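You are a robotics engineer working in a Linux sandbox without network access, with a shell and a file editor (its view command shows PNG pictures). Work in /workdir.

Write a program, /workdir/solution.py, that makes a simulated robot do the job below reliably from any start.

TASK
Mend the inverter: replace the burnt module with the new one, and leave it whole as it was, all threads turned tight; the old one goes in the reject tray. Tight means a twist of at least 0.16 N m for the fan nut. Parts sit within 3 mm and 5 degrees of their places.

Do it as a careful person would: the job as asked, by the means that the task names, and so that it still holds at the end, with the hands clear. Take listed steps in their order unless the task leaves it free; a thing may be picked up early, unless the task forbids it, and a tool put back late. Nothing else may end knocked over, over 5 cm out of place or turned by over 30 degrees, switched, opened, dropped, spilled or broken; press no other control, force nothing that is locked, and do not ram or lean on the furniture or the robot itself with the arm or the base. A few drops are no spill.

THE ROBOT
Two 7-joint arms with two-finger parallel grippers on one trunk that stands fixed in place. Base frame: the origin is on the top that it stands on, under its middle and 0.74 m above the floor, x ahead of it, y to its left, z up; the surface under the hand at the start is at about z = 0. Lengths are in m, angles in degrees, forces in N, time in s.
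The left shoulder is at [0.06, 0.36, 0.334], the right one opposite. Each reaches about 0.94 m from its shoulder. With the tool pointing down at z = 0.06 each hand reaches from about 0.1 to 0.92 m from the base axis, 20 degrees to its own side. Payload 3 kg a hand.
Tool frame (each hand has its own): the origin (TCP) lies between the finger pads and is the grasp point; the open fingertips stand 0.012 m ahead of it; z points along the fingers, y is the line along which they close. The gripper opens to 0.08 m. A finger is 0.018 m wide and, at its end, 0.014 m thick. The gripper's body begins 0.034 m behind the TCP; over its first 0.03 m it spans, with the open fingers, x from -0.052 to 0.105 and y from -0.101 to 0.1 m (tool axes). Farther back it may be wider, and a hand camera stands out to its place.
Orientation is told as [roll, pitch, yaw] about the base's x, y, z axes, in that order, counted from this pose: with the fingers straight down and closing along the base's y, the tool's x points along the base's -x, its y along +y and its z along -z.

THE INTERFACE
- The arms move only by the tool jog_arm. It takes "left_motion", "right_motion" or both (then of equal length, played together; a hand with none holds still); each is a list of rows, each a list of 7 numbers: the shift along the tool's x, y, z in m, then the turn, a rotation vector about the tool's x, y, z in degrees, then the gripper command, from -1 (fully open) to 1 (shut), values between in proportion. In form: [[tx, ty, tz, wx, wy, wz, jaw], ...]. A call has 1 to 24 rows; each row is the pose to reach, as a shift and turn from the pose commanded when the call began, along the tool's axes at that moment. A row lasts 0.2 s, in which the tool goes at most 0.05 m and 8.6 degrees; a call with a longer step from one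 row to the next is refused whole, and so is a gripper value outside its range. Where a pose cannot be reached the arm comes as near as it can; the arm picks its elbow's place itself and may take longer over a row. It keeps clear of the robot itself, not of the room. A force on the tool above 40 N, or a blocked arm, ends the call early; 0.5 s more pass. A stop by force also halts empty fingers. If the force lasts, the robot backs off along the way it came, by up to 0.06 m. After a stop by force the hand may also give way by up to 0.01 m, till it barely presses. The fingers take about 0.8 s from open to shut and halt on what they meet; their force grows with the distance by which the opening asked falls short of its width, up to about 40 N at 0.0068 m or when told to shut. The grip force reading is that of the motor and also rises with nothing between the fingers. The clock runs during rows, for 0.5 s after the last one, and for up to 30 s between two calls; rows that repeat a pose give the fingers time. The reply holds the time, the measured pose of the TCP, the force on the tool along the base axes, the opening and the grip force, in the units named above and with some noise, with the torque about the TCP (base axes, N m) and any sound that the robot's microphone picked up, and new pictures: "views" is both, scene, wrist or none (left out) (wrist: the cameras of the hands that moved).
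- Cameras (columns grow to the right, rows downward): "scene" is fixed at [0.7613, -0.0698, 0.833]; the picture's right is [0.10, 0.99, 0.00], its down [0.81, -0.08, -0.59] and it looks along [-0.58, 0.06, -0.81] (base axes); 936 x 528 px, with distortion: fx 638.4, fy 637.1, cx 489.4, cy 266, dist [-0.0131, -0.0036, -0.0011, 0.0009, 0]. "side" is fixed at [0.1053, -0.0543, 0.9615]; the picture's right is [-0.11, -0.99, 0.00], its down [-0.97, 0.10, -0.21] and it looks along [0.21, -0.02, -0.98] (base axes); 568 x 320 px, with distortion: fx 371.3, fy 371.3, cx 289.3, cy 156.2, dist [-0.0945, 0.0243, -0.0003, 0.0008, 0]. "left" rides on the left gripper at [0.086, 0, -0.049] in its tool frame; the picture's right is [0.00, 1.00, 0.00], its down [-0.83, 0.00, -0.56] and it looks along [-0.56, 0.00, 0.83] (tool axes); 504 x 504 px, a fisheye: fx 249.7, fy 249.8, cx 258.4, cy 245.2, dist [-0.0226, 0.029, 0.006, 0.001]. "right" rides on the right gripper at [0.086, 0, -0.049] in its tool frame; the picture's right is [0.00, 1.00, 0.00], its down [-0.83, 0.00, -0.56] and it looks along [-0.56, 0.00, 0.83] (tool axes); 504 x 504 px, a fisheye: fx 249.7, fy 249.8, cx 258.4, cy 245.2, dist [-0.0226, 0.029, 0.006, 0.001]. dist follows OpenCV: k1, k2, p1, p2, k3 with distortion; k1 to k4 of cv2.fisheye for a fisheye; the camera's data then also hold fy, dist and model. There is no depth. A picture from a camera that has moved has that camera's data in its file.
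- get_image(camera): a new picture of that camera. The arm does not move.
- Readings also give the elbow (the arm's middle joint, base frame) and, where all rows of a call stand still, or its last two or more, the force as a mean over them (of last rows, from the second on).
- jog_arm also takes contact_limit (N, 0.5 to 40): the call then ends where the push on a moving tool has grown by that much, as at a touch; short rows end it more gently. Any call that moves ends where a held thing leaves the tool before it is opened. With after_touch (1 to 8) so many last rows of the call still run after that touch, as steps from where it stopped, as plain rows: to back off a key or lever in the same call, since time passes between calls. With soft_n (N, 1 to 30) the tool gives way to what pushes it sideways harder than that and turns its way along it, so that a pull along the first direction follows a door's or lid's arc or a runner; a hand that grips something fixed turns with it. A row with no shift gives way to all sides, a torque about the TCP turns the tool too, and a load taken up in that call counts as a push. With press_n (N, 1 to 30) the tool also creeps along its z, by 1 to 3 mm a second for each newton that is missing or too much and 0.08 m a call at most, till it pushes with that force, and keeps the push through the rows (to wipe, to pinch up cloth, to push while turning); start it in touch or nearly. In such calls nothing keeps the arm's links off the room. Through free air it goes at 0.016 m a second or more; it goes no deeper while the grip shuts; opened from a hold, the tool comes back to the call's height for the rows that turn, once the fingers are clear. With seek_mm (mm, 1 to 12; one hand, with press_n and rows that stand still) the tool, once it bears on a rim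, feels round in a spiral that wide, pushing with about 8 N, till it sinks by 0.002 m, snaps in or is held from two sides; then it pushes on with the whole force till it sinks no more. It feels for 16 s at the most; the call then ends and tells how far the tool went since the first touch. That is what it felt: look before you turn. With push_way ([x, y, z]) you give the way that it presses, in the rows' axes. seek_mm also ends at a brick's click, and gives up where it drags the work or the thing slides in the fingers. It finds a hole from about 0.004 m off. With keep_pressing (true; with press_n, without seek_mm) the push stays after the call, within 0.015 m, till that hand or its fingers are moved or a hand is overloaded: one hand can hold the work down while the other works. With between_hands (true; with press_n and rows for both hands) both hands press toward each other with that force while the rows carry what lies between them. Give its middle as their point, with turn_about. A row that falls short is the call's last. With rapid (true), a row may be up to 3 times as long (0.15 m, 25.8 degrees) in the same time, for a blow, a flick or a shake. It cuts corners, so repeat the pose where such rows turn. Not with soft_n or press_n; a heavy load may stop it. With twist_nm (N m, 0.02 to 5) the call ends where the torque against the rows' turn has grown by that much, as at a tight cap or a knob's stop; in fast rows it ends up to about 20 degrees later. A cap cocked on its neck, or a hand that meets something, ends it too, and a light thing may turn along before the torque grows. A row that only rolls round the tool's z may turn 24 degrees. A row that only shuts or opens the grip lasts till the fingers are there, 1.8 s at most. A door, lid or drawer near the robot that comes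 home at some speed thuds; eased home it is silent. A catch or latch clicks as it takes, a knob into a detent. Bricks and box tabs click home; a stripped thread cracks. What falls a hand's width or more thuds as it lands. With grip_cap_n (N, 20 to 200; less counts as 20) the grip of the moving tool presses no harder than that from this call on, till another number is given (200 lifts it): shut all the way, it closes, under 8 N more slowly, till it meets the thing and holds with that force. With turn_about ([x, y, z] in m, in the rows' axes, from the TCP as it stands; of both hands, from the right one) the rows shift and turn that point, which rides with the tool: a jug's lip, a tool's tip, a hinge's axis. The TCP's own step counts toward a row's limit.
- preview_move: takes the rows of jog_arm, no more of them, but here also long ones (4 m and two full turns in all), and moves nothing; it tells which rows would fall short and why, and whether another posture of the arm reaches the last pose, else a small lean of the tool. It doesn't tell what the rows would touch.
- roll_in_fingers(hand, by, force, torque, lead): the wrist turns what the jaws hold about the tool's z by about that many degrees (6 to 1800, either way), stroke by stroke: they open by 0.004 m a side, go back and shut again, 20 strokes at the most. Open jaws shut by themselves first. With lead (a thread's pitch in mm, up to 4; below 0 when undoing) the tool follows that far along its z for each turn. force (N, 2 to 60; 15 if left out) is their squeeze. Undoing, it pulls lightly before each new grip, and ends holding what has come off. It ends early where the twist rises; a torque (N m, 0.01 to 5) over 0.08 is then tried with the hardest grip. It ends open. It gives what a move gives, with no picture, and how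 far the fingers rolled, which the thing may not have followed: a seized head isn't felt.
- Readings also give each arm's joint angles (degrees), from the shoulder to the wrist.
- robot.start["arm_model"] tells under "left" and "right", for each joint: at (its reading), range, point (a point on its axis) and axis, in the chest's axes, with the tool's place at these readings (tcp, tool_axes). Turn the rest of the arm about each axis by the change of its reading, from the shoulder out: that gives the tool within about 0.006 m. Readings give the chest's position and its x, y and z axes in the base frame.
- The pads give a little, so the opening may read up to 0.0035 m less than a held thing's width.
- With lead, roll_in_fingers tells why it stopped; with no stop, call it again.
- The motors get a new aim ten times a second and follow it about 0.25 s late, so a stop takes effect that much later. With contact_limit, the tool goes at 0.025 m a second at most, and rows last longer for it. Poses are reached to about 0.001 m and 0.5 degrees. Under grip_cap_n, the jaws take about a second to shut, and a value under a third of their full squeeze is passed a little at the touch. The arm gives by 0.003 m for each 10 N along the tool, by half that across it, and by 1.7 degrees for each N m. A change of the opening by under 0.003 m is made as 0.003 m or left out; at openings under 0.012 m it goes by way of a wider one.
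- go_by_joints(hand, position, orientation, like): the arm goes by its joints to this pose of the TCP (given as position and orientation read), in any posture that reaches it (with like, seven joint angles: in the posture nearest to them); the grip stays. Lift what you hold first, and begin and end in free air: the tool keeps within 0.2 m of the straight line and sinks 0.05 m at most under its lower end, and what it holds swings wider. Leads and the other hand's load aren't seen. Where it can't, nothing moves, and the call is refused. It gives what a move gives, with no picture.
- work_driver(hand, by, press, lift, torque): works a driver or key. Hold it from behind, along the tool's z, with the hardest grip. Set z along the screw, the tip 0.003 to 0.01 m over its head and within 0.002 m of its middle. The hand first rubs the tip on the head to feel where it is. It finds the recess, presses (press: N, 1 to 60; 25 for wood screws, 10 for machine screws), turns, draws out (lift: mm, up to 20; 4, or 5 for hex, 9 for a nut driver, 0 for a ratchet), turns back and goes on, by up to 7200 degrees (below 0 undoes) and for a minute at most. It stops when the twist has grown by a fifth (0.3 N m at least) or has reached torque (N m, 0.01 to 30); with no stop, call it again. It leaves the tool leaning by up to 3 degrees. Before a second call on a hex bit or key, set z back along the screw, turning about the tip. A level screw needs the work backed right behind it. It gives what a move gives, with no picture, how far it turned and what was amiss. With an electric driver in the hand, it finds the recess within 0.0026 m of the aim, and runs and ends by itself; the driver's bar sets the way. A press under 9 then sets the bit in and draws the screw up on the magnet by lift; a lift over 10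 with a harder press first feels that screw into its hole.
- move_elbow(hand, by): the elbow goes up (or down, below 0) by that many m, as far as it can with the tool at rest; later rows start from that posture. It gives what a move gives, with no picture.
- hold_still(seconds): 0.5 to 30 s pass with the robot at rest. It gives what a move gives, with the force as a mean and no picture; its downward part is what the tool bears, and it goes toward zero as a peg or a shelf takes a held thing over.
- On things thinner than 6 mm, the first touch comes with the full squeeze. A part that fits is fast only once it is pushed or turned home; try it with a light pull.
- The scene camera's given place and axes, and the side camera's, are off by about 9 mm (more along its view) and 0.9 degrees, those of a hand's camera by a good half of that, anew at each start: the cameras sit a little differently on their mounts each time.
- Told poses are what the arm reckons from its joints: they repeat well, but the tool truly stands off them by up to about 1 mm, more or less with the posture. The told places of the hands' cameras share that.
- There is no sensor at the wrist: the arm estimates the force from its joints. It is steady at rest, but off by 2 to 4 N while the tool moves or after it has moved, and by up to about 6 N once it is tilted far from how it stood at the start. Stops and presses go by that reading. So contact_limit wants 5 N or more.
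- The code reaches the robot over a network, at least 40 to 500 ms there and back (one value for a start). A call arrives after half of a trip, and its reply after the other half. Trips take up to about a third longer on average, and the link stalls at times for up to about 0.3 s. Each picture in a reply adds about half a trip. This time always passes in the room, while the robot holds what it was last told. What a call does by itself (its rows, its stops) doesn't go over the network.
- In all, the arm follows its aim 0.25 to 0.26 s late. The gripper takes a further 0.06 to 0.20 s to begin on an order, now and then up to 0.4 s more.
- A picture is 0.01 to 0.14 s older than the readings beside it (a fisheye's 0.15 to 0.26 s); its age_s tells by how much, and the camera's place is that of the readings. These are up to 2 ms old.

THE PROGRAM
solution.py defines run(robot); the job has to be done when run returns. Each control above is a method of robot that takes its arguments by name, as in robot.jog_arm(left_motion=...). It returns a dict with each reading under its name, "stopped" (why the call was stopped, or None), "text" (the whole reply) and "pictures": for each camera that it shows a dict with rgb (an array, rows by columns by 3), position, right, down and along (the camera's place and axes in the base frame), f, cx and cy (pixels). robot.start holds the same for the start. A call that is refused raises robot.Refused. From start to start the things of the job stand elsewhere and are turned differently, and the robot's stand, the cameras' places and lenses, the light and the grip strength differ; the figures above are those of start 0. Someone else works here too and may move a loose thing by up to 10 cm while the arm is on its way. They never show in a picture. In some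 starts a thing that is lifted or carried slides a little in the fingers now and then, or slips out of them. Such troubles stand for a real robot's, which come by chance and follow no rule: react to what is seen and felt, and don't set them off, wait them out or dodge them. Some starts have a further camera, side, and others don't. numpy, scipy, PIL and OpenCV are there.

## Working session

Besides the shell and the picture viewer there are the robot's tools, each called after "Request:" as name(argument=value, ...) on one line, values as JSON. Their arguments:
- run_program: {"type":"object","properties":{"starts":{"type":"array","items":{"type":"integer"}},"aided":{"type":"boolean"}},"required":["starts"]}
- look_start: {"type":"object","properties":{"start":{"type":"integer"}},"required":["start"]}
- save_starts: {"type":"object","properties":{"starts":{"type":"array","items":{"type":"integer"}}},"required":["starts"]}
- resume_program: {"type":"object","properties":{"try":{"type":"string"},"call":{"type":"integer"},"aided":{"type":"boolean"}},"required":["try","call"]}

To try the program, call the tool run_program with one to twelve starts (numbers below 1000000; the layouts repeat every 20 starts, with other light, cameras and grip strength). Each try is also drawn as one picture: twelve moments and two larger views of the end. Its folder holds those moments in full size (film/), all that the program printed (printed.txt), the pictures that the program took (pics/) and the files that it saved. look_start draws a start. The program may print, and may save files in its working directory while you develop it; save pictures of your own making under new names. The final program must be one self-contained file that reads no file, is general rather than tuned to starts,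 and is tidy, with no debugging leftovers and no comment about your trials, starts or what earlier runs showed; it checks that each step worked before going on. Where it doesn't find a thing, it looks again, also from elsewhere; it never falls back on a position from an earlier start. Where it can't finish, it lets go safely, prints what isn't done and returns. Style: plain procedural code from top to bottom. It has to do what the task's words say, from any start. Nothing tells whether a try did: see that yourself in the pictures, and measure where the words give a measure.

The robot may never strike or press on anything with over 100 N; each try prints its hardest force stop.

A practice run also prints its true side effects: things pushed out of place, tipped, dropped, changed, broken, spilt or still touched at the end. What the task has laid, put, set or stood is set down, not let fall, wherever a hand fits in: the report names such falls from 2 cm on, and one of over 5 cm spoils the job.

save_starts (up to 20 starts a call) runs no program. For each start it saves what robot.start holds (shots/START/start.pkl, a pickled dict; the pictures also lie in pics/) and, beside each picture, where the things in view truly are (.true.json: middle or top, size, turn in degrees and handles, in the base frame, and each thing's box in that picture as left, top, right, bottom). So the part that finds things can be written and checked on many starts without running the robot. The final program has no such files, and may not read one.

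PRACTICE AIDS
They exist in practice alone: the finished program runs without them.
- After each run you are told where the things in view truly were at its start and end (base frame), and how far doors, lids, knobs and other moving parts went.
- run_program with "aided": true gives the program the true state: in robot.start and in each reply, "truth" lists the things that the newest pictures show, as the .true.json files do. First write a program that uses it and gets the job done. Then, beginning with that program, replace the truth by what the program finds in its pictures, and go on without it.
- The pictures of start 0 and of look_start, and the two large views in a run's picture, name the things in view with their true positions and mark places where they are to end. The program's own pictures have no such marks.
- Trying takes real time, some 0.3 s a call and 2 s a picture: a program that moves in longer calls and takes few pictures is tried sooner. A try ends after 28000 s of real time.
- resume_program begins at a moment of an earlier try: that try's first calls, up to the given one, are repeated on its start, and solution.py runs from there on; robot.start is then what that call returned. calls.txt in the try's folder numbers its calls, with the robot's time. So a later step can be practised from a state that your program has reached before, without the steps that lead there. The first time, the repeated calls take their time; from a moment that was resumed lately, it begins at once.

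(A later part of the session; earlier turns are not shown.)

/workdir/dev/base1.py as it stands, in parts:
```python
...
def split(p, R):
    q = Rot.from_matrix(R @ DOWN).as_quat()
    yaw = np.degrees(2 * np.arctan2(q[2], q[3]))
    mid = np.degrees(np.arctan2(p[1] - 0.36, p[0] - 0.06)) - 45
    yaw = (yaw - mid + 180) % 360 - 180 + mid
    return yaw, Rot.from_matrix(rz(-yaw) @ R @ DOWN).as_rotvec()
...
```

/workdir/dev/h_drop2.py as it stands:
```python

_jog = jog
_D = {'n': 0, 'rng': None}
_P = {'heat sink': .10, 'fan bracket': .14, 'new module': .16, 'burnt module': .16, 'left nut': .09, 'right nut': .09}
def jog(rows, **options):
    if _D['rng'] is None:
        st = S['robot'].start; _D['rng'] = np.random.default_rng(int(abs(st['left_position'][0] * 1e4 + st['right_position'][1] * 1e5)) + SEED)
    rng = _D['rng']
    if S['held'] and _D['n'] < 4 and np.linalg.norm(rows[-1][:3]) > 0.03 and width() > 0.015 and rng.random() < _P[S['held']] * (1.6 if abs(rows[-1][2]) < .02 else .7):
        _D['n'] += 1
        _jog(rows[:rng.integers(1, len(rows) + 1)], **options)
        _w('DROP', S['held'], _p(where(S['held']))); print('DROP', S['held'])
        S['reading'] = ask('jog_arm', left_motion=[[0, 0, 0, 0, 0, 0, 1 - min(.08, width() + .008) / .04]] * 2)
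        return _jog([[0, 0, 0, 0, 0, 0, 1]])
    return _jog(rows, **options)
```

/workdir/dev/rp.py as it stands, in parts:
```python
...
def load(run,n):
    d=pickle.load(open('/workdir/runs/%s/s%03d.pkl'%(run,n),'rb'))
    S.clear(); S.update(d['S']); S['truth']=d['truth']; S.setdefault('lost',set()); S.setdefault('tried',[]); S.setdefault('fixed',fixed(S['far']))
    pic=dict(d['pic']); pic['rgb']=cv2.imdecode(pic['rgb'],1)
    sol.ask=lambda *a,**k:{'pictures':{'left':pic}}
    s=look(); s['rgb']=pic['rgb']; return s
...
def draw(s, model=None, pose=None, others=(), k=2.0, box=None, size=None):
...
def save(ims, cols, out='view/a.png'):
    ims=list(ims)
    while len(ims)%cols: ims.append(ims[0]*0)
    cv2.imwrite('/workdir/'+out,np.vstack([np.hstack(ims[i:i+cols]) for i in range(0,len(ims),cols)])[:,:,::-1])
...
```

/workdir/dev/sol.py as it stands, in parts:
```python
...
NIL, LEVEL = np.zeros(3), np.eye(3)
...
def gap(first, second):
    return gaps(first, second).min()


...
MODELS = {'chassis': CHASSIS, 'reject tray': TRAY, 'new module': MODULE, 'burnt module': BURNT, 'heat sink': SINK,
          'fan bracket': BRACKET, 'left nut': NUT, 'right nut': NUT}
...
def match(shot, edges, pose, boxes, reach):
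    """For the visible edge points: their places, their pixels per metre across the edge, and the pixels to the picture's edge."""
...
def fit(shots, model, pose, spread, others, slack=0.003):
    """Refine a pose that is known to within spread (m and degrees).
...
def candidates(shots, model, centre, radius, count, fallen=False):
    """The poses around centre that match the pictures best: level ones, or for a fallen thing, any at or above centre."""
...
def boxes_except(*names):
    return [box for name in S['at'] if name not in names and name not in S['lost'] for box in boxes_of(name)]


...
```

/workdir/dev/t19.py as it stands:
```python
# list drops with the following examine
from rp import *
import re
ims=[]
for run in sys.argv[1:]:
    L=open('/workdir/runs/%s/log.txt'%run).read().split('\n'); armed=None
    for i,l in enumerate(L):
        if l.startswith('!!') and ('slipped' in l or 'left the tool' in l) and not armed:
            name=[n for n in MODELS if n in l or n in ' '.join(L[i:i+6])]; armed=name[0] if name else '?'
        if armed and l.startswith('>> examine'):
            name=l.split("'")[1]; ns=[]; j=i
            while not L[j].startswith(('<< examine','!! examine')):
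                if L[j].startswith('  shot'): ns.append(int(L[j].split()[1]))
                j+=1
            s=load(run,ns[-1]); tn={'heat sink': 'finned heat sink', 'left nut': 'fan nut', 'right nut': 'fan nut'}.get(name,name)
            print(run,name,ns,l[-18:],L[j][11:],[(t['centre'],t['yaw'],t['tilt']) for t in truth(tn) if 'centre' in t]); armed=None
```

```bash
cd /workdir
f(){ grep -v "preview\|  shot" | sed "s/stopped[^']*grew[^']*'/TOUCH/" | cut -c1-${1:-200}; }; echo == 17; grep -B12 -A3 -m1 "^!! .*fell short" runs/026_start17/log.txt | f 190; echo == 19; grep -B16 -A14 -m1 "^!! .*fast on" runs/026_start19/log.txt | f 190;  grep -B6 -A3 -m1 "passed its limit" runs/026_start19/log.txt | f 190
```

```text
== 17
  see heat sink 0.016 False [0.1, 0.1, 0.03]  err [70.1, 0.4, 0.5] yaw 4.0 tilt 0 0.2s
  see heat sink 0.14 True [0.98, 0.94, 0.9, 0.89] [231.3, 139.2, 23.2] y4.0 t0.1 err [0.3, 0.2, 0.2] yaw 4.0 tilt 0 0.5s
314 t545 jog n5 [301.2, 139.6, 140.2] [0.1, 0.0, -89.7] F[0.1, 0.1, -0.1] T0.0 w66.1 0.1 [53,-14,-12,169,-8,25,-42] 
>> choose_grasp ['heat sink']
<< choose_grasp [0.0, 0.0, 12.0] y0.0 t180.0 | [0.0, 0.0, 12.0] y0.0 t180.0 0.1s
  grasp [231.2, 139.2, 35.2] lean -0 roll 0 wrist 11 rel -0 stance 0
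316 t547 jog n3 [231.9, 138.8, 139.9] [-0.1, -0.5, -85.9] F[0.3, -2.0, 0.3] T0.05 w66.1 0.0 [96,-36,-61,174,-54,39,1] 
  see heat sink 0.016 True [0.94, 0.94, 0.71] [230.8, 139.3, 23.1] y4.0 t0.2 err [-0.2, 0.3, 0.1] yaw 4.0 tilt 0 0.2s
318 t550 jog n16 [231.6, 138.9, 110.3] [0.2, 0.0, -86.0] F[0.6, 0.1, 1.3] T0.04 w66.1 0.0 [100,-24,-65,174,-54,27,2] 
!! pick_up_true the hand fell short of its goal
!! fit_part the hand fell short of its goal
>> withdraw []
319 t551 jog n1 [231.5, 138.9, 110.3] [0.2, -0.1, -86.0] F[0.7, 0.1, 1.4] T0.03 w80.1 0.0 [100,-24,-65,174,-54,27,2] 
== 19
484 t992 jog n1 [253.3, 56.4, 94.3] [0.0, 0.1, 37.9] F[2.3, -0.5, 1.4] T0.06 w22.8 35.3 [34,1,23,163,-1,16,96] 
485 t995 jog n12 [253.9, 56.1, 93.8] [0.1, -0.2, 118.0] F[1.6, -0.6, 4.2] T0.04 w22.6 34.9 [24,1,32,163,-3,16,-183] 
486 t996 jog n1 [253.9, 56.2, 93.7] [0.0, -0.2, 118.0] F[2.3, -0.8, 4.2] T-0.02 w34.8 0.1 [24,1,32,163,-3,16,-183] 
487 t999 jog n12 [254.2, 56.6, 93.9] [0.1, -0.2, 38.3] F[1.6, -1.1, 2.2] T-0.03 w34.8 0.0 [33,1,24,163,-2,16,97] 
488 t1001 jog n1 [254.0, 57.0, 93.8] [0.1, -0.1, 37.8] F[2.4, -0.1, 2.2] T-0.08 w21.6 35.2 [33,1,24,163,-2,16,97] 
489 t1004 jog n12 [253.2, 57.0, 93.4] [-0.1, -0.2, 117.6] F[0.2, 1.3, 2.4] T-0.04 w21.6 35.4 [23,2,34,163,-3,16,-182] 
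490 t1006 jog n1 [253.2, 57.0, 93.4] [-0.1, -0.2, 117.4] F[2.8, -1.1, 0.7] T0.05 w34.6 0.2 [23,2,34,163,-3,16,-183] 
491 t1009 jog n12 [253.8, 56.6, 92.6] [0.1, -0.1, 38.3] F[1.5, -0.5, 2.0] T-0.03 w34.6 0.1 [33,2,24,163,-2,16,98] 
492 t1010 jog n1 [253.8, 56.7, 92.5] [0.2, 0.0, 37.7] F[1.2, -0.4, 2.3] T0.05 w22.4 35.4 [33,2,24,163,-2,16,97] 
493 t1014 jog n12 [253.4, 57.0, 91.8] [0.0, -0.3, 117.7] F[1.5, -1.2, 2.8] T0.08 w22.4 34.8 [21,2,35,163,-4,16,-182] 
>> holds_on []
494 t1016 jog n1 [253.1, 57.2, 93.6] [0.1, -0.3, 117.8] F[1.7, -1.7, -4.5] T0.07 w21.6 35.0 [21,1,36,163,-3,16,-183] 
495 t1017 jog n1 [253.0, 57.7, 93.1] [-0.1, -0.4, 117.7] F[0.5, 4.7, 2.2] T0.04 w21.6 34.9 [21,2,36,163,-4,16,-182] 
<< holds_on False 0.0s
496 t1019 jog n5 [253.1, 58.0, 101.6] [-0.2, -0.4, 117.8] F[3.0, -3.4, -13.5] T-0.02 w21.6 35.1 [21,-1,36,163,1,18,-185] 
497 t1021 jog n6 [251.3, 60.9, 94.3] [0.0, -0.5, 117.8] F[-2.1, 9.7, -0.3] T-0.01 w21.6 34.8 [21,1,36,164,-1,16,-184] 
!! run_down the left nut is fast on the chassis
>> withdraw []
498 t1025 jog n1 [250.9, 61.4, 91.8] [-0.1, -0.4, 117.8] F[2.2, -1.6, 2.7] T-0.01 w35.6 0.1 [21,1,36,164,-3,16,-183] 
499 t1026 jog n3 [252.9, 57.2, 115.3] [-0.1, -0.4, 117.8] F[0.8, -1.1, -0.2] T-0.19 w35.6 0.0 [23,-4,37,163,7,21,-190] 
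500 t1028 jog n3 [252.7, 57.2, 139.6] [-0.1, -0.4, 117.8] F[0.9, -0.6, 0.2] T0.0 w35.6 0.0 [26,-10,35,163,13,26,-194] 
>> run_down ['left nut']
501 t1029 jog n3 [300.5, 57.7, 180.6] [0.4, -0.2, 117.7] F[-0.1, -1.2, 0.0] T-0.13 w35.6 0.0 [24,-13,30,158,12,35,-200] 
502 t1032 go_ n0 [299.6, 57.0, 179.8] [0.3, -0.3, 117.7] F[1.1, -1.2, 3.3] T0.04 w35.6 0.1 [69,-12,-18,158,-6,34,-186] 
503 t1037 jog n24 [271.1, 56.7, 154.8] [0.2, -0.4, -65.5] F[3.0, -0.6, 2.7] T-0.06 w35.6 0.0 [47,-10,9,162,3,28,-13] 
504 t1041 jog n15 [253.1, 57.1, 140.2] [0.4, 0.2, 37.4] F[2.1, -0.6, 2.7] T0.0 w35.6 0.0 [38,-9,21,163,8,26,89] 
  see chassis 0.016 True [0.96, 0.95, 0.95] [252.3, -1.5, -0.1] y1.1 t0.1 err [0.2, -0.1, -0.1] yaw 0.0 tilt 0 0.5s
  see left nut 0.008 True [0.98, 0.98, 0.18] [251.3, 60.9, 84.8] y0.9 t0.2 err [0.3, -0.1, -0.2] yaw -85.0 tilt 0 0.0s
506 t1044 jog n5 [252.0, 60.4, 122.3] [-0.1, 0.2, 37.9] F[1.3, -1.2, 3.6] T-0.01 w35.6 0.1 [37,-6,22,164,7,21,90] 
  see left nut 0.008 True [0.96, 0.96, 0.18] [251.5, 60.9, 85.2] y1.1 t0.0 err [0.5, -0.1, 0.2] yaw -85.0 tilt 0 0.0s
508 t1046 jog n2 [251.9, 60.3, 122.4] [-0.1, -0.3, 37.8] F[1.0, -1.6, 2.7] T-0.05 w35.6 0.1 [37,-6,22,164,5,21,92] 
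509 t1048 jog n2 [252.7, 60.2, 122.8] [-0.1, 0.2, 37.8] F[1.5, -0.7, 2.0] T-0.03 w35.6 0.1 [37,-6,22,164,7,22,90] 
510 t1049 jog n2 [252.6, 60.1, 122.8] [-0.1, -0.3, 37.8] F[1.6, -0.9, 2.7] T0.11 w35.6 0.1 [37,-6,22,164,5,22,92] 
511 t1051 jog n4 [252.3, 60.3, 112.9] [0.4, 0.2, 37.8] F[1.6, -1.1, 3.3] T0.08 w35.6 0.1 [36,-4,22,164,5,20,92] 
512 t1054 jog n12 [252.6, 60.2, 92.7] [-0.1, 0.2, 38.3] F[1.9, 0.5, 3.8] T0.04 w35.6 0.0 [35,1,22,164,-1,15,96] 
513 t1055 jog n1 [251.2, 61.5, 92.9] [-0.2, -0.2, 38.2] F[1.8, -2.7, 3.2] T-0.03 w22.4 34.9 [35,1,22,164,-2,15,97] ['stops so far: 1, the hardest at 40 N', 'stopped in row 1 (left hand): the
!! run_down stopped in row 1 (left hand): the force on the tool passed its limit at 40 N (the readings are from after the stop); the commanded pose is now the measured one
>> withdraw []
514 t1057 jog n1 [251.2, 61.5, 92.9] [-0.2, -0.2, 38.2] F[1.1, -2.1, 2.7] T-0.03 w36.4 0.1 [35,1,22,164,-2,15,97] ['stops so far: 1, the hardest at 40 N']
```

```bash
cd /workdir; for f in runs/02[3-6]_*/log.txt; do grep -B3 "held thing left" $f | grep -v "^DROP\|preview\|  shot" | grep "^[0-9]" | cut -c1-75 | sed "s|^|${f:5:11} |" | tail -6; done | head -60
```

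```text
023_start0/ 217 t401 jog n20 [380.2, 370.6, 47.6] [0.1, 15.0, -90.0] F[0.6, -1.6, 0.9] 
023_start0/ 234 t428 jog n11 [380.3, 371.8, 32.2] [-0.1, 0.0, -179.9] F[0.5, 0.1, -0.7]
023_start0/ 235 t430 jog n1 [380.1, 371.6, 32.3] [-0.1, 0.0, -179.9] F[-0.5, -0.2, 0.3]
023_start0/ 236 t432 jog n6 [380.4, 371.2, 43.8] [-0.1, 0.0, -179.9] F[0.3, 1.0, -0.5] 
023_start0/ 237 t433 jog n6 [379.6, 371.1, 138.0] [-0.2, 0.2, -179.9] F[0.1, 0.7, -0.4]
023_start11 66 t137 jog n22 [211.0, 39.7, 121.6] [-0.1, 0.1, 0.3] F[-0.6, -1.0, -0.8] T
023_start11 178 t356 jog n4 [303.9, 44.7, 69.9] [0.3, -0.1, -90.6] F[0.6, -1.9, -0.5] T
023_start11 179 t359 jog n12 [304.5, 43.9, 49.6] [0.3, -0.1, -90.6] F[0.1, -1.5, -1.1] 
023_start11 180 t361 jog n1 [304.2, 44.4, 49.6] [-0.2, -0.2, -90.5] F[-3.4, -1.5, -0.1]
023_start11 181 t363 jog n6 [305.0, 44.1, 61.8] [-0.1, -0.3, -90.6] F[-0.6, -1.2, -1.7]
023_start11 241 t471 jog n16 [321.3, 113.8, 140.7] [0.1, 14.8, -99.9] F[-0.3, -1.4, -1.
023_start9/ 229 t462 jog n11 [379.2, 369.9, 31.3] [-0.3, 0.0, 179.9] F[-0.8, 0.1, 0.7] 
023_start9/ 230 t464 jog n1 [379.2, 369.9, 31.3] [-0.3, 0.0, 179.9] F[-1.1, -0.3, 0.9] 
023_start9/ 231 t466 jog n6 [379.4, 369.4, 43.4] [-0.3, 0.0, 179.8] F[-1.5, 0.1, -2.8] 
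023_start9/ 232 t467 jog n6 [378.6, 369.4, 114.0] [-0.4, 0.0, 179.9] F[-2.2, 1.7, -1.1]
025_start0/ 256 t471 jog n12 [360.0, 240.1, 36.1] [-0.1, 0.2, -90.2] F[0.3, -1.3, 0.0] 
025_start0/ 257 t473 jog n1 [359.9, 240.1, 36.2] [-0.1, 0.2, -90.1] F[-0.3, 0.1, -0.2] 
025_start0/ 258 t475 jog n6 [359.9, 240.3, 47.3] [-0.1, 0.2, -90.1] F[0.2, -0.9, -2.8] 
025_start0/ 259 t477 jog n6 [360.0, 240.6, 134.1] [0.2, 0.0, -90.2] F[-1.0, 0.0, 1.2] T
025_start4/ 124 t230 jog n19 [229.6, -69.9, 139.6] [0.3, 0.2, -53.2] F[-0.8, 0.6, -1.1]
025_start6/ 210 t371 jog n6 [147.2, -118.2, 47.1] [-3.9, 2.8, 125.1] F[-0.2, -0.1, -0.3
025_start6/ 211 t372 jog n6 [146.3, -117.6, 139.7] [-3.9, 2.8, 125.1] F[0.0, 0.0, 0.3] 
025_start6/ 212 t374 jog n21 [173.3, -78.7, 140.3] [-2.9, 2.3, 160.4] F[-0.6, -2.3, 0.1
026_start18 156 t285 jog n22 [209.2, -130.6, 63.5] [-0.2, -0.1, -90.2] F[-2.2, -1.5, 1.
026_start2/ 136 t263 jog n1 [253.5, 45.2, 92.6] [-0.2, -0.1, -89.8] F[1.1, -0.5, 1.4] T
026_start2/ 137 t265 jog n5 [253.0, 45.7, 105.4] [-0.2, -0.1, -89.8] F[0.9, -3.0, -1.0]
026_start2/ 156 t324 jog n12 [253.6, 45.5, 92.3] [0.0, -0.3, -89.7] F[0.4, -2.0, 1.6] T
026_start2/ 157 t326 jog n1 [253.6, 45.5, 92.4] [0.0, -0.3, -89.7] F[0.4, -2.1, 1.7] T-
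026_start2/ 158 t327 jog n5 [252.7, 45.2, 104.4] [0.0, -0.3, -89.6] F[0.8, -1.3, -1.4] 
026_start2/ 159 t328 jog n3 [252.9, 45.3, 140.1] [-0.5, -0.3, -89.7] F[0.7, -1.4, -1.6]
```

```bash
cd /workdir; cat > dev/tv.py <<'E'
from rp import *
ims=[]
for st,n in ((4,16),(5,16),(15,34),(18,29),(13,26)):
    for k in range(3): ims.append(draw(load('026_start%d'%st,n+k),k=1.15,box=(80,20,424,330)))
ims=[ims[3*i+k] for k in range(3) for i in range(5)]
save(ims,5)
E
cd dev; python3 tv.py; cd ..; python3 - <<'E'
import re,glob
R=[]
for f in sorted(glob.glob('/workdir/runs/02[356]_start*/log.txt')):
    L=open(f).read().split('\n'); ctx=''
    for i,l in enumerate(L):
        if re.match('>> (take_off|run_down|start_nut|press_home)',l): ctx=l[3:11]
        if l.startswith('<< start_nut'): ctx='run_down'
        if l.startswith('>> holds_on'):
            j=i-1
            while not re.match(r'\d',L[j]): j-=1
            g=[re.match(r'\d+ t\d+ jog n\d+ \[.*?, ([\d.]+)\] \[.*?\] F\[.*?, ([-\d.]+)\]',x) for x in (L[j],L[i+1])]
            if all(g): R.append((round(float(g[1][1])-float(g[0][1]),1),round(float(g[1][2])-float(g[0][2]),1),ctx,float(g[0][1]),f[14:25]))
print(len(R))
import collections
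print(sorted(collections.Counter(r[0] for r in R).items()))
for r in sorted(R):
    if .9<r[0]<2.2: print(r)
print('free dF',min(r[1] for r in R if r[0]>=2.2),'held dF',max(r[1] for r in R if r[0]<=.9))
E
```

```text
266
[(-0.3, 1), (-0.2, 1), (-0.1, 3), (0.0, 135), (0.1, 46), (0.2, 4), (0.3, 3), (0.5, 2), (0.7, 1), (0.8, 1), (0.9, 1), (1.4, 1), (1.5, 1), (1.6, 1), (1.7, 2), (1.8, 2), (1.9, 4), (2.0, 4), (2.1, 4), (2.2, 5), (2.3, 2), (2.4, 5), (2.5, 2), (2.6, 5), (2.7, 7), (2.8, 5), (2.9, 1), (3.0, 7), (3.1, 3), (3.2, 5), (3.5, 1), (3.7, 1)]
(1.4, -1.2, 'take_off', 97.9, '026_start18')
(1.5, -5.6, 'take_off', 97.2, '026_start12')
(1.6, -3.7, 'take_off', 97.1, '025_start9/')
(1.7, -2.3, 'take_off', 97.5, '025_start10')
(1.7, -1.1, 'take_off', 97.5, '026_start8/')
(1.8, -7.3, 'start_nu', 91.8, '026_start19')
(1.8, -1.6, 'take_off', 98.2, '023_start10')
(1.9, -4.9, 'take_off', 97.5, '025_start12')
(1.9, -3.1, 'take_off', 97.8, '026_start2/')
(1.9, -2.9, 'take_off', 97.6, '023_start16')
(1.9, -0.5, 'take_off', 97.1, '026_start4/')
(2.0, -2.4, 'take_off', 97.5, '025_start16')
(2.0, -1.8, 'take_off', 97.1, '025_start9/')
(2.0, -0.7, 'take_off', 97.9, '026_start1/')
(2.0, 0.3, 'take_off', 98.0, '026_start19')
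(2.1, -3.6, 'take_off', 96.9, '025_start4/')
(2.1, -2.6, 'take_off', 97.2, '026_start15')
(2.1, -2.6, 'take_off', 97.6, '023_start9/')
(2.1, -0.4, 'take_off', 97.2, '025_start1/')
free dF -5.4 held dF -4.5
```

View /workdir/view/a.png

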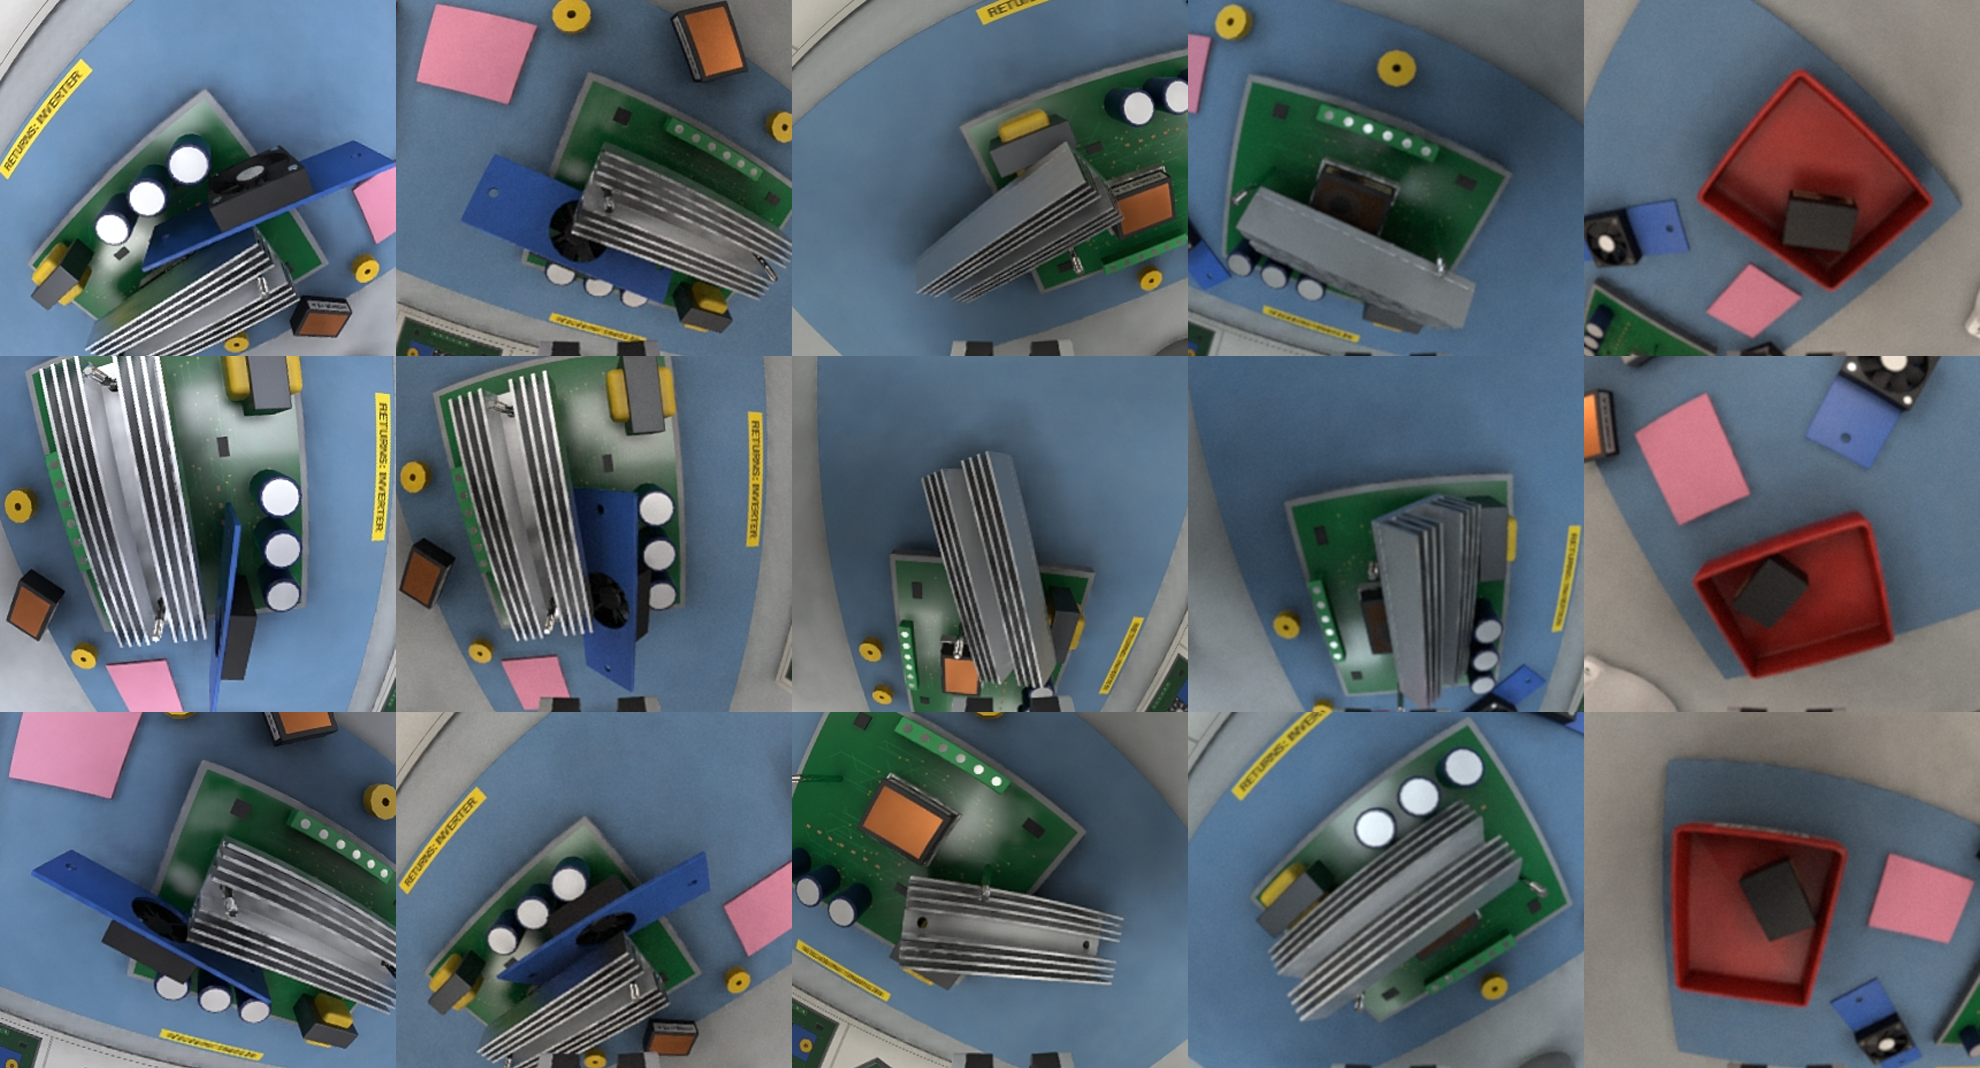

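```bash
cd /workdir; grep -n -A12 "fell short" runs/026_start17/log.txt | grep "examine\|shot" | head -5; grep -n -B3 "^316 " runs/026_start17/log.txt | cut -c1-200; cat > dev/t20.py <<'E'
from rp import *
CASES=[('026_start2',30,'heat sink',(.3501,.2095),(.35,.208,.023),0),('026_start15',34,'heat sink',(.3314,.1417),(.323,.147,.05),28),('026_start18',29,'heat sink',(.3098,.0267),(.334,.01,.061),42),
('026_start13',26,'burnt module',(.3387,-.2407),(.319,-.252,.022),180),('026_start12',16,'fan bracket',(.3836,-.011),(.398,-.023,.047),130),('026_start5',16,'fan bracket',(.3845,-.0611),(.393,-.072,.046),137),
('026_start4',16,'fan bracket',(.3356,-.0106),(.342,-.044,.047),90)]
if __name__=='__main__':
  for run,n,name,place,p,tilt in CASES[:4]:
    shots=[load(run,n+k) for k in range(3)]; model=MODELS[name]; others=boxes_except(name); t0=time.time()
    st=candidates(shots,model,np.r_[place,.007],.07,40,True); print(run,name,'%.0fs'%(time.time()-t0))
    for k,s in enumerate(st[:10]):
        t0=time.time(); f=fit(shots,model,s,np.array([.005,.005,.005,15,15,15]),others,.005)
        print('  ',((s[0]-p)*1e3).round(),Rot.from_matrix(s[1]).as_euler('ZXY',degrees=True).round(),'->',((f[0][0]-p)*1e3).round(),Rot.from_matrix(f[0][1]).as_euler('ZXY',degrees=True).round(),round(f[1],2),f[2]//3,'%.2fs'%(time.time()-t0), round(gap([(s[0], LEVEL, NIL)], others),3))
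E
cd dev; python3 t20.py
```

```text
470-  shot 40
472->> examine ['heat sink', '[0.2308, 0.1393]']
455-  preview ['every row is in reach']
456-<< choose_grasp [0.0, 0.0, 12.0] y0.0 t180.0 | [0.0, 0.0, 12.0] y0.0 t180.0 0.1s
457-  grasp [231.2, 139.2, 35.2] lean -0 roll 0 wrist 11 rel -0 stance 0
458:316 t547 jog n3 [231.9, 138.8, 139.9] [-0.1, -0.5, -85.9] F[0.3, -2.0, 0.3] T0.05 w66.1 0.0 [96,-36,-61,174,-54,39,1] 
026_start2 heat sink 60s
   [ 4.  2. 32.] [ 40.   0. -75.] -> [ 4.  1. 32.] [ 44.   4. -77.] 0.34 0 0.03s 0.064
   [ 6. -5. 28.] [ 40.   0. -75.] -> [ 9. -6. 26.] [ 39.  -5. -76.] 0.26 -10 0.03s 0.058
   [12. -5. 24.] [ 40.   0. -75.] -> [13. -5. 25.] [ 40.  -2. -72.] 0.27 -18 0.04s 0.058
   [ 2. -1. 12.] [ 44. -10.  75.] -> [1. 1. 8.] [ 46. -10.  78.] 0.32 -5 0.05s 0.062
   [ 16. -11.  32.] [ 40. -10. -75.] -> [ 22. -13.  27.] [ 44.  -2. -71.] 0.36 8 0.07s 0.052
   [14. 25.  0.] [ 52.  10. -75.] -> [13. 26. -2.] [ 52.   7. -74.] 0.23 -45 0.05s 0.088
   [ 0. -1.  0.] [44.  0. 75.] -> [0. 1. 3.] [44.  1. 79.] 0.37 11 0.04s 0.062
   [ 0.  7. 24.] [ 40.   0. -75.] -> [ 2.  7. 21.] [ 41.   2. -72.] 0.26 -11 0.03s 0.07
   [18. 13.  0.] [ 40.   0. -75.] -> [15. 17. -1.] [ 41.   1. -75.] 0.27 -18 0.04s 0.076
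   [28.  4.  0.] [ 40.   0. -75.] -> [28.  4. -1.] [ 41.   0. -76.] 0.25 -26 0.04s 0.066
026_start15 heat sink 60s
   [ 14.   9. -11.] [ 20. -10. -75.] -> [ 15.   6. -10.] [ 21.  -5. -74.] 0.25 -24 0.05s 0.018
   [ 20.   1. -11.] [ 20.   0. -75.] -> [ 20.   1. -13.] [ 18.  -3. -75.] 0.3 -11 0.06s 0.018
   [ 26.  -5. -11.] [ 28. -10. -75.] -> [25. -6. -9.] [ 26. -11. -75.] 0.22 -32 0.05s 0.018
   [ 22. -13.   1.] [ 16. -10. -75.] -> [ 22. -13.   1.] [ 17. -11. -75.] 0.25 -25 0.03s 0.012
   [20.  1.  5.] [ 16. -10. -75.] -> [19.  4.  3.] [ 16. -10. -75.] 0.21 -35 0.04s 0.025
   [14.  3. -3.] [ 20. -20. -75.] -> [15.  3. -5.] [ 20. -18. -74.] 0.32 -4 0.04s 0.026
   [ 28. -23.  -7.] [ 20.   0. -75.] -> [ 29. -24.  -7.] [ 19.  -5. -75.] 0.28 -15 0.04s 0.005
   [ 14.  19. -11.] [ 20. -10. -75.] -> [ 15.  17. -10.] [ 20. -14. -76.] 0.34 2 0.04s 0.021
   [26. -3.  1.] [ 24. -10. -75.] -> [27. -6.  1.] [ 23. -11. -75.] 0.24 -28 0.07s 0.019
   [18. -7. -3.] [ 20. -10. -75.] -> [18. -6. -4.] [ 19. -10. -75.] 0.3 -9 0.03s 0.018
026_start18 heat sink 53s
   [-10. -11. -34.] [  4. -10.  75.] -> [-10.  -6. -37.] [ 3. -6. 72.] 0.32 -3 0.04s -0.001
   [-16.  -7.  14.] [-0. 30. 75.] -> [-17.  -6.  13.] [-2. 30. 78.] 0.24 -28 0.04s 0.031
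   [-14.  -9.  -6.] [-0. 30. 75.] -> [-15. -10.  -4.] [ 0. 27. 77.] 0.26 -19 0.06s 0.011
   [-12.   7.   2.] [176.  10. -75.] -> [-13.   6.   3.] [175.   8. -75.] 0.24 -27 0.03s 0.019
   [-14.  -7. -22.] [ -0. -20.  75.] -> [-14.  -6. -22.] [ -2. -16.  75.] 0.23 -27 0.03s -0.002
   [-20. -23.  22.] [-0. 20. 75.] -> [-20. -26.  23.] [-1. 22. 81.] 0.26 -19 0.04s 0.039
   [-0.  5. 14.] [176. -10. -75.] -> [-3.  2.  1.] [175. -13. -70.] 0.2 -40 0.04s 0.027
   [-16. -13.  18.] [-0. 20. 75.] -> [-17.  -7.  18.] [-2. 23. 78.] 0.26 -21 0.04s 0.035
   [ 2. -9.  6.] [ 4. 20. 75.] -> [  2. -11.   6.] [ 2. 29. 74.] 0.26 -11 0.04s 0.023
   [-0. 13. 10.] [176.   0. -75.] -> [ 0. 15. 13.] [176.   1. -77.] 0.3 -9 0.03s 0.023
026_start13 burnt module 16s
   [-0. -3. -3.] [ 120.   22. -158.] -> [ 0. -1.  0.] [ 115.   21. -160.] 0.4 7 0.03s 0.03
   [58.  5.  9.] [ -0.   0. 158.] -> [61.  8.  5.] [   0.    0. -180.] 0.38 5 0.02s 0.018
   [-16.  17.   1.] [ 90.   0. 112.] -> [-16.  18.   2.] [ 90.   0. 113.] 0.35 2 0.02s 0.01
   [-6. 55.  1.] [  90.   -0. -112.] -> [-7. 54.  4.] [  89.   -0. -119.] 0.39 10 0.03s 0.022
   [-18.  55.   1.] [  90.   -0. -112.] -> [-15.  54.   4.] [  89.    1. -120.] 0.38 7 0.02s 0.022
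   [52. 13.  5.] [ 90. -22. 180.] -> [54. 15.  6.] [  90.    1. -179.] 0.39 7 0.02s 0.014
   [-12.  55.   1.] [  90.   -0. -112.] -> [-14.  54.   3.] [  89.    1. -120.] 0.37 5 0.03s 0.022
   [-16.  13.  13.] [ 90.   0. 180.] -> [-17.  14.   7.] [  91.    3. -176.] 0.39 6 0.02s 0.013
   [10.  5. 53.] [ 90. -22. 180.] -> [10.  5. 53.] [  85.  -19. -176.] 0.22 -16 0.02s 0.038
   [64. 17. -3.] [ 45. -68. 135.] -> [62. 18. -6.] [ 55. -66. 140.] 0.24 -9 0.01s 0.01
```

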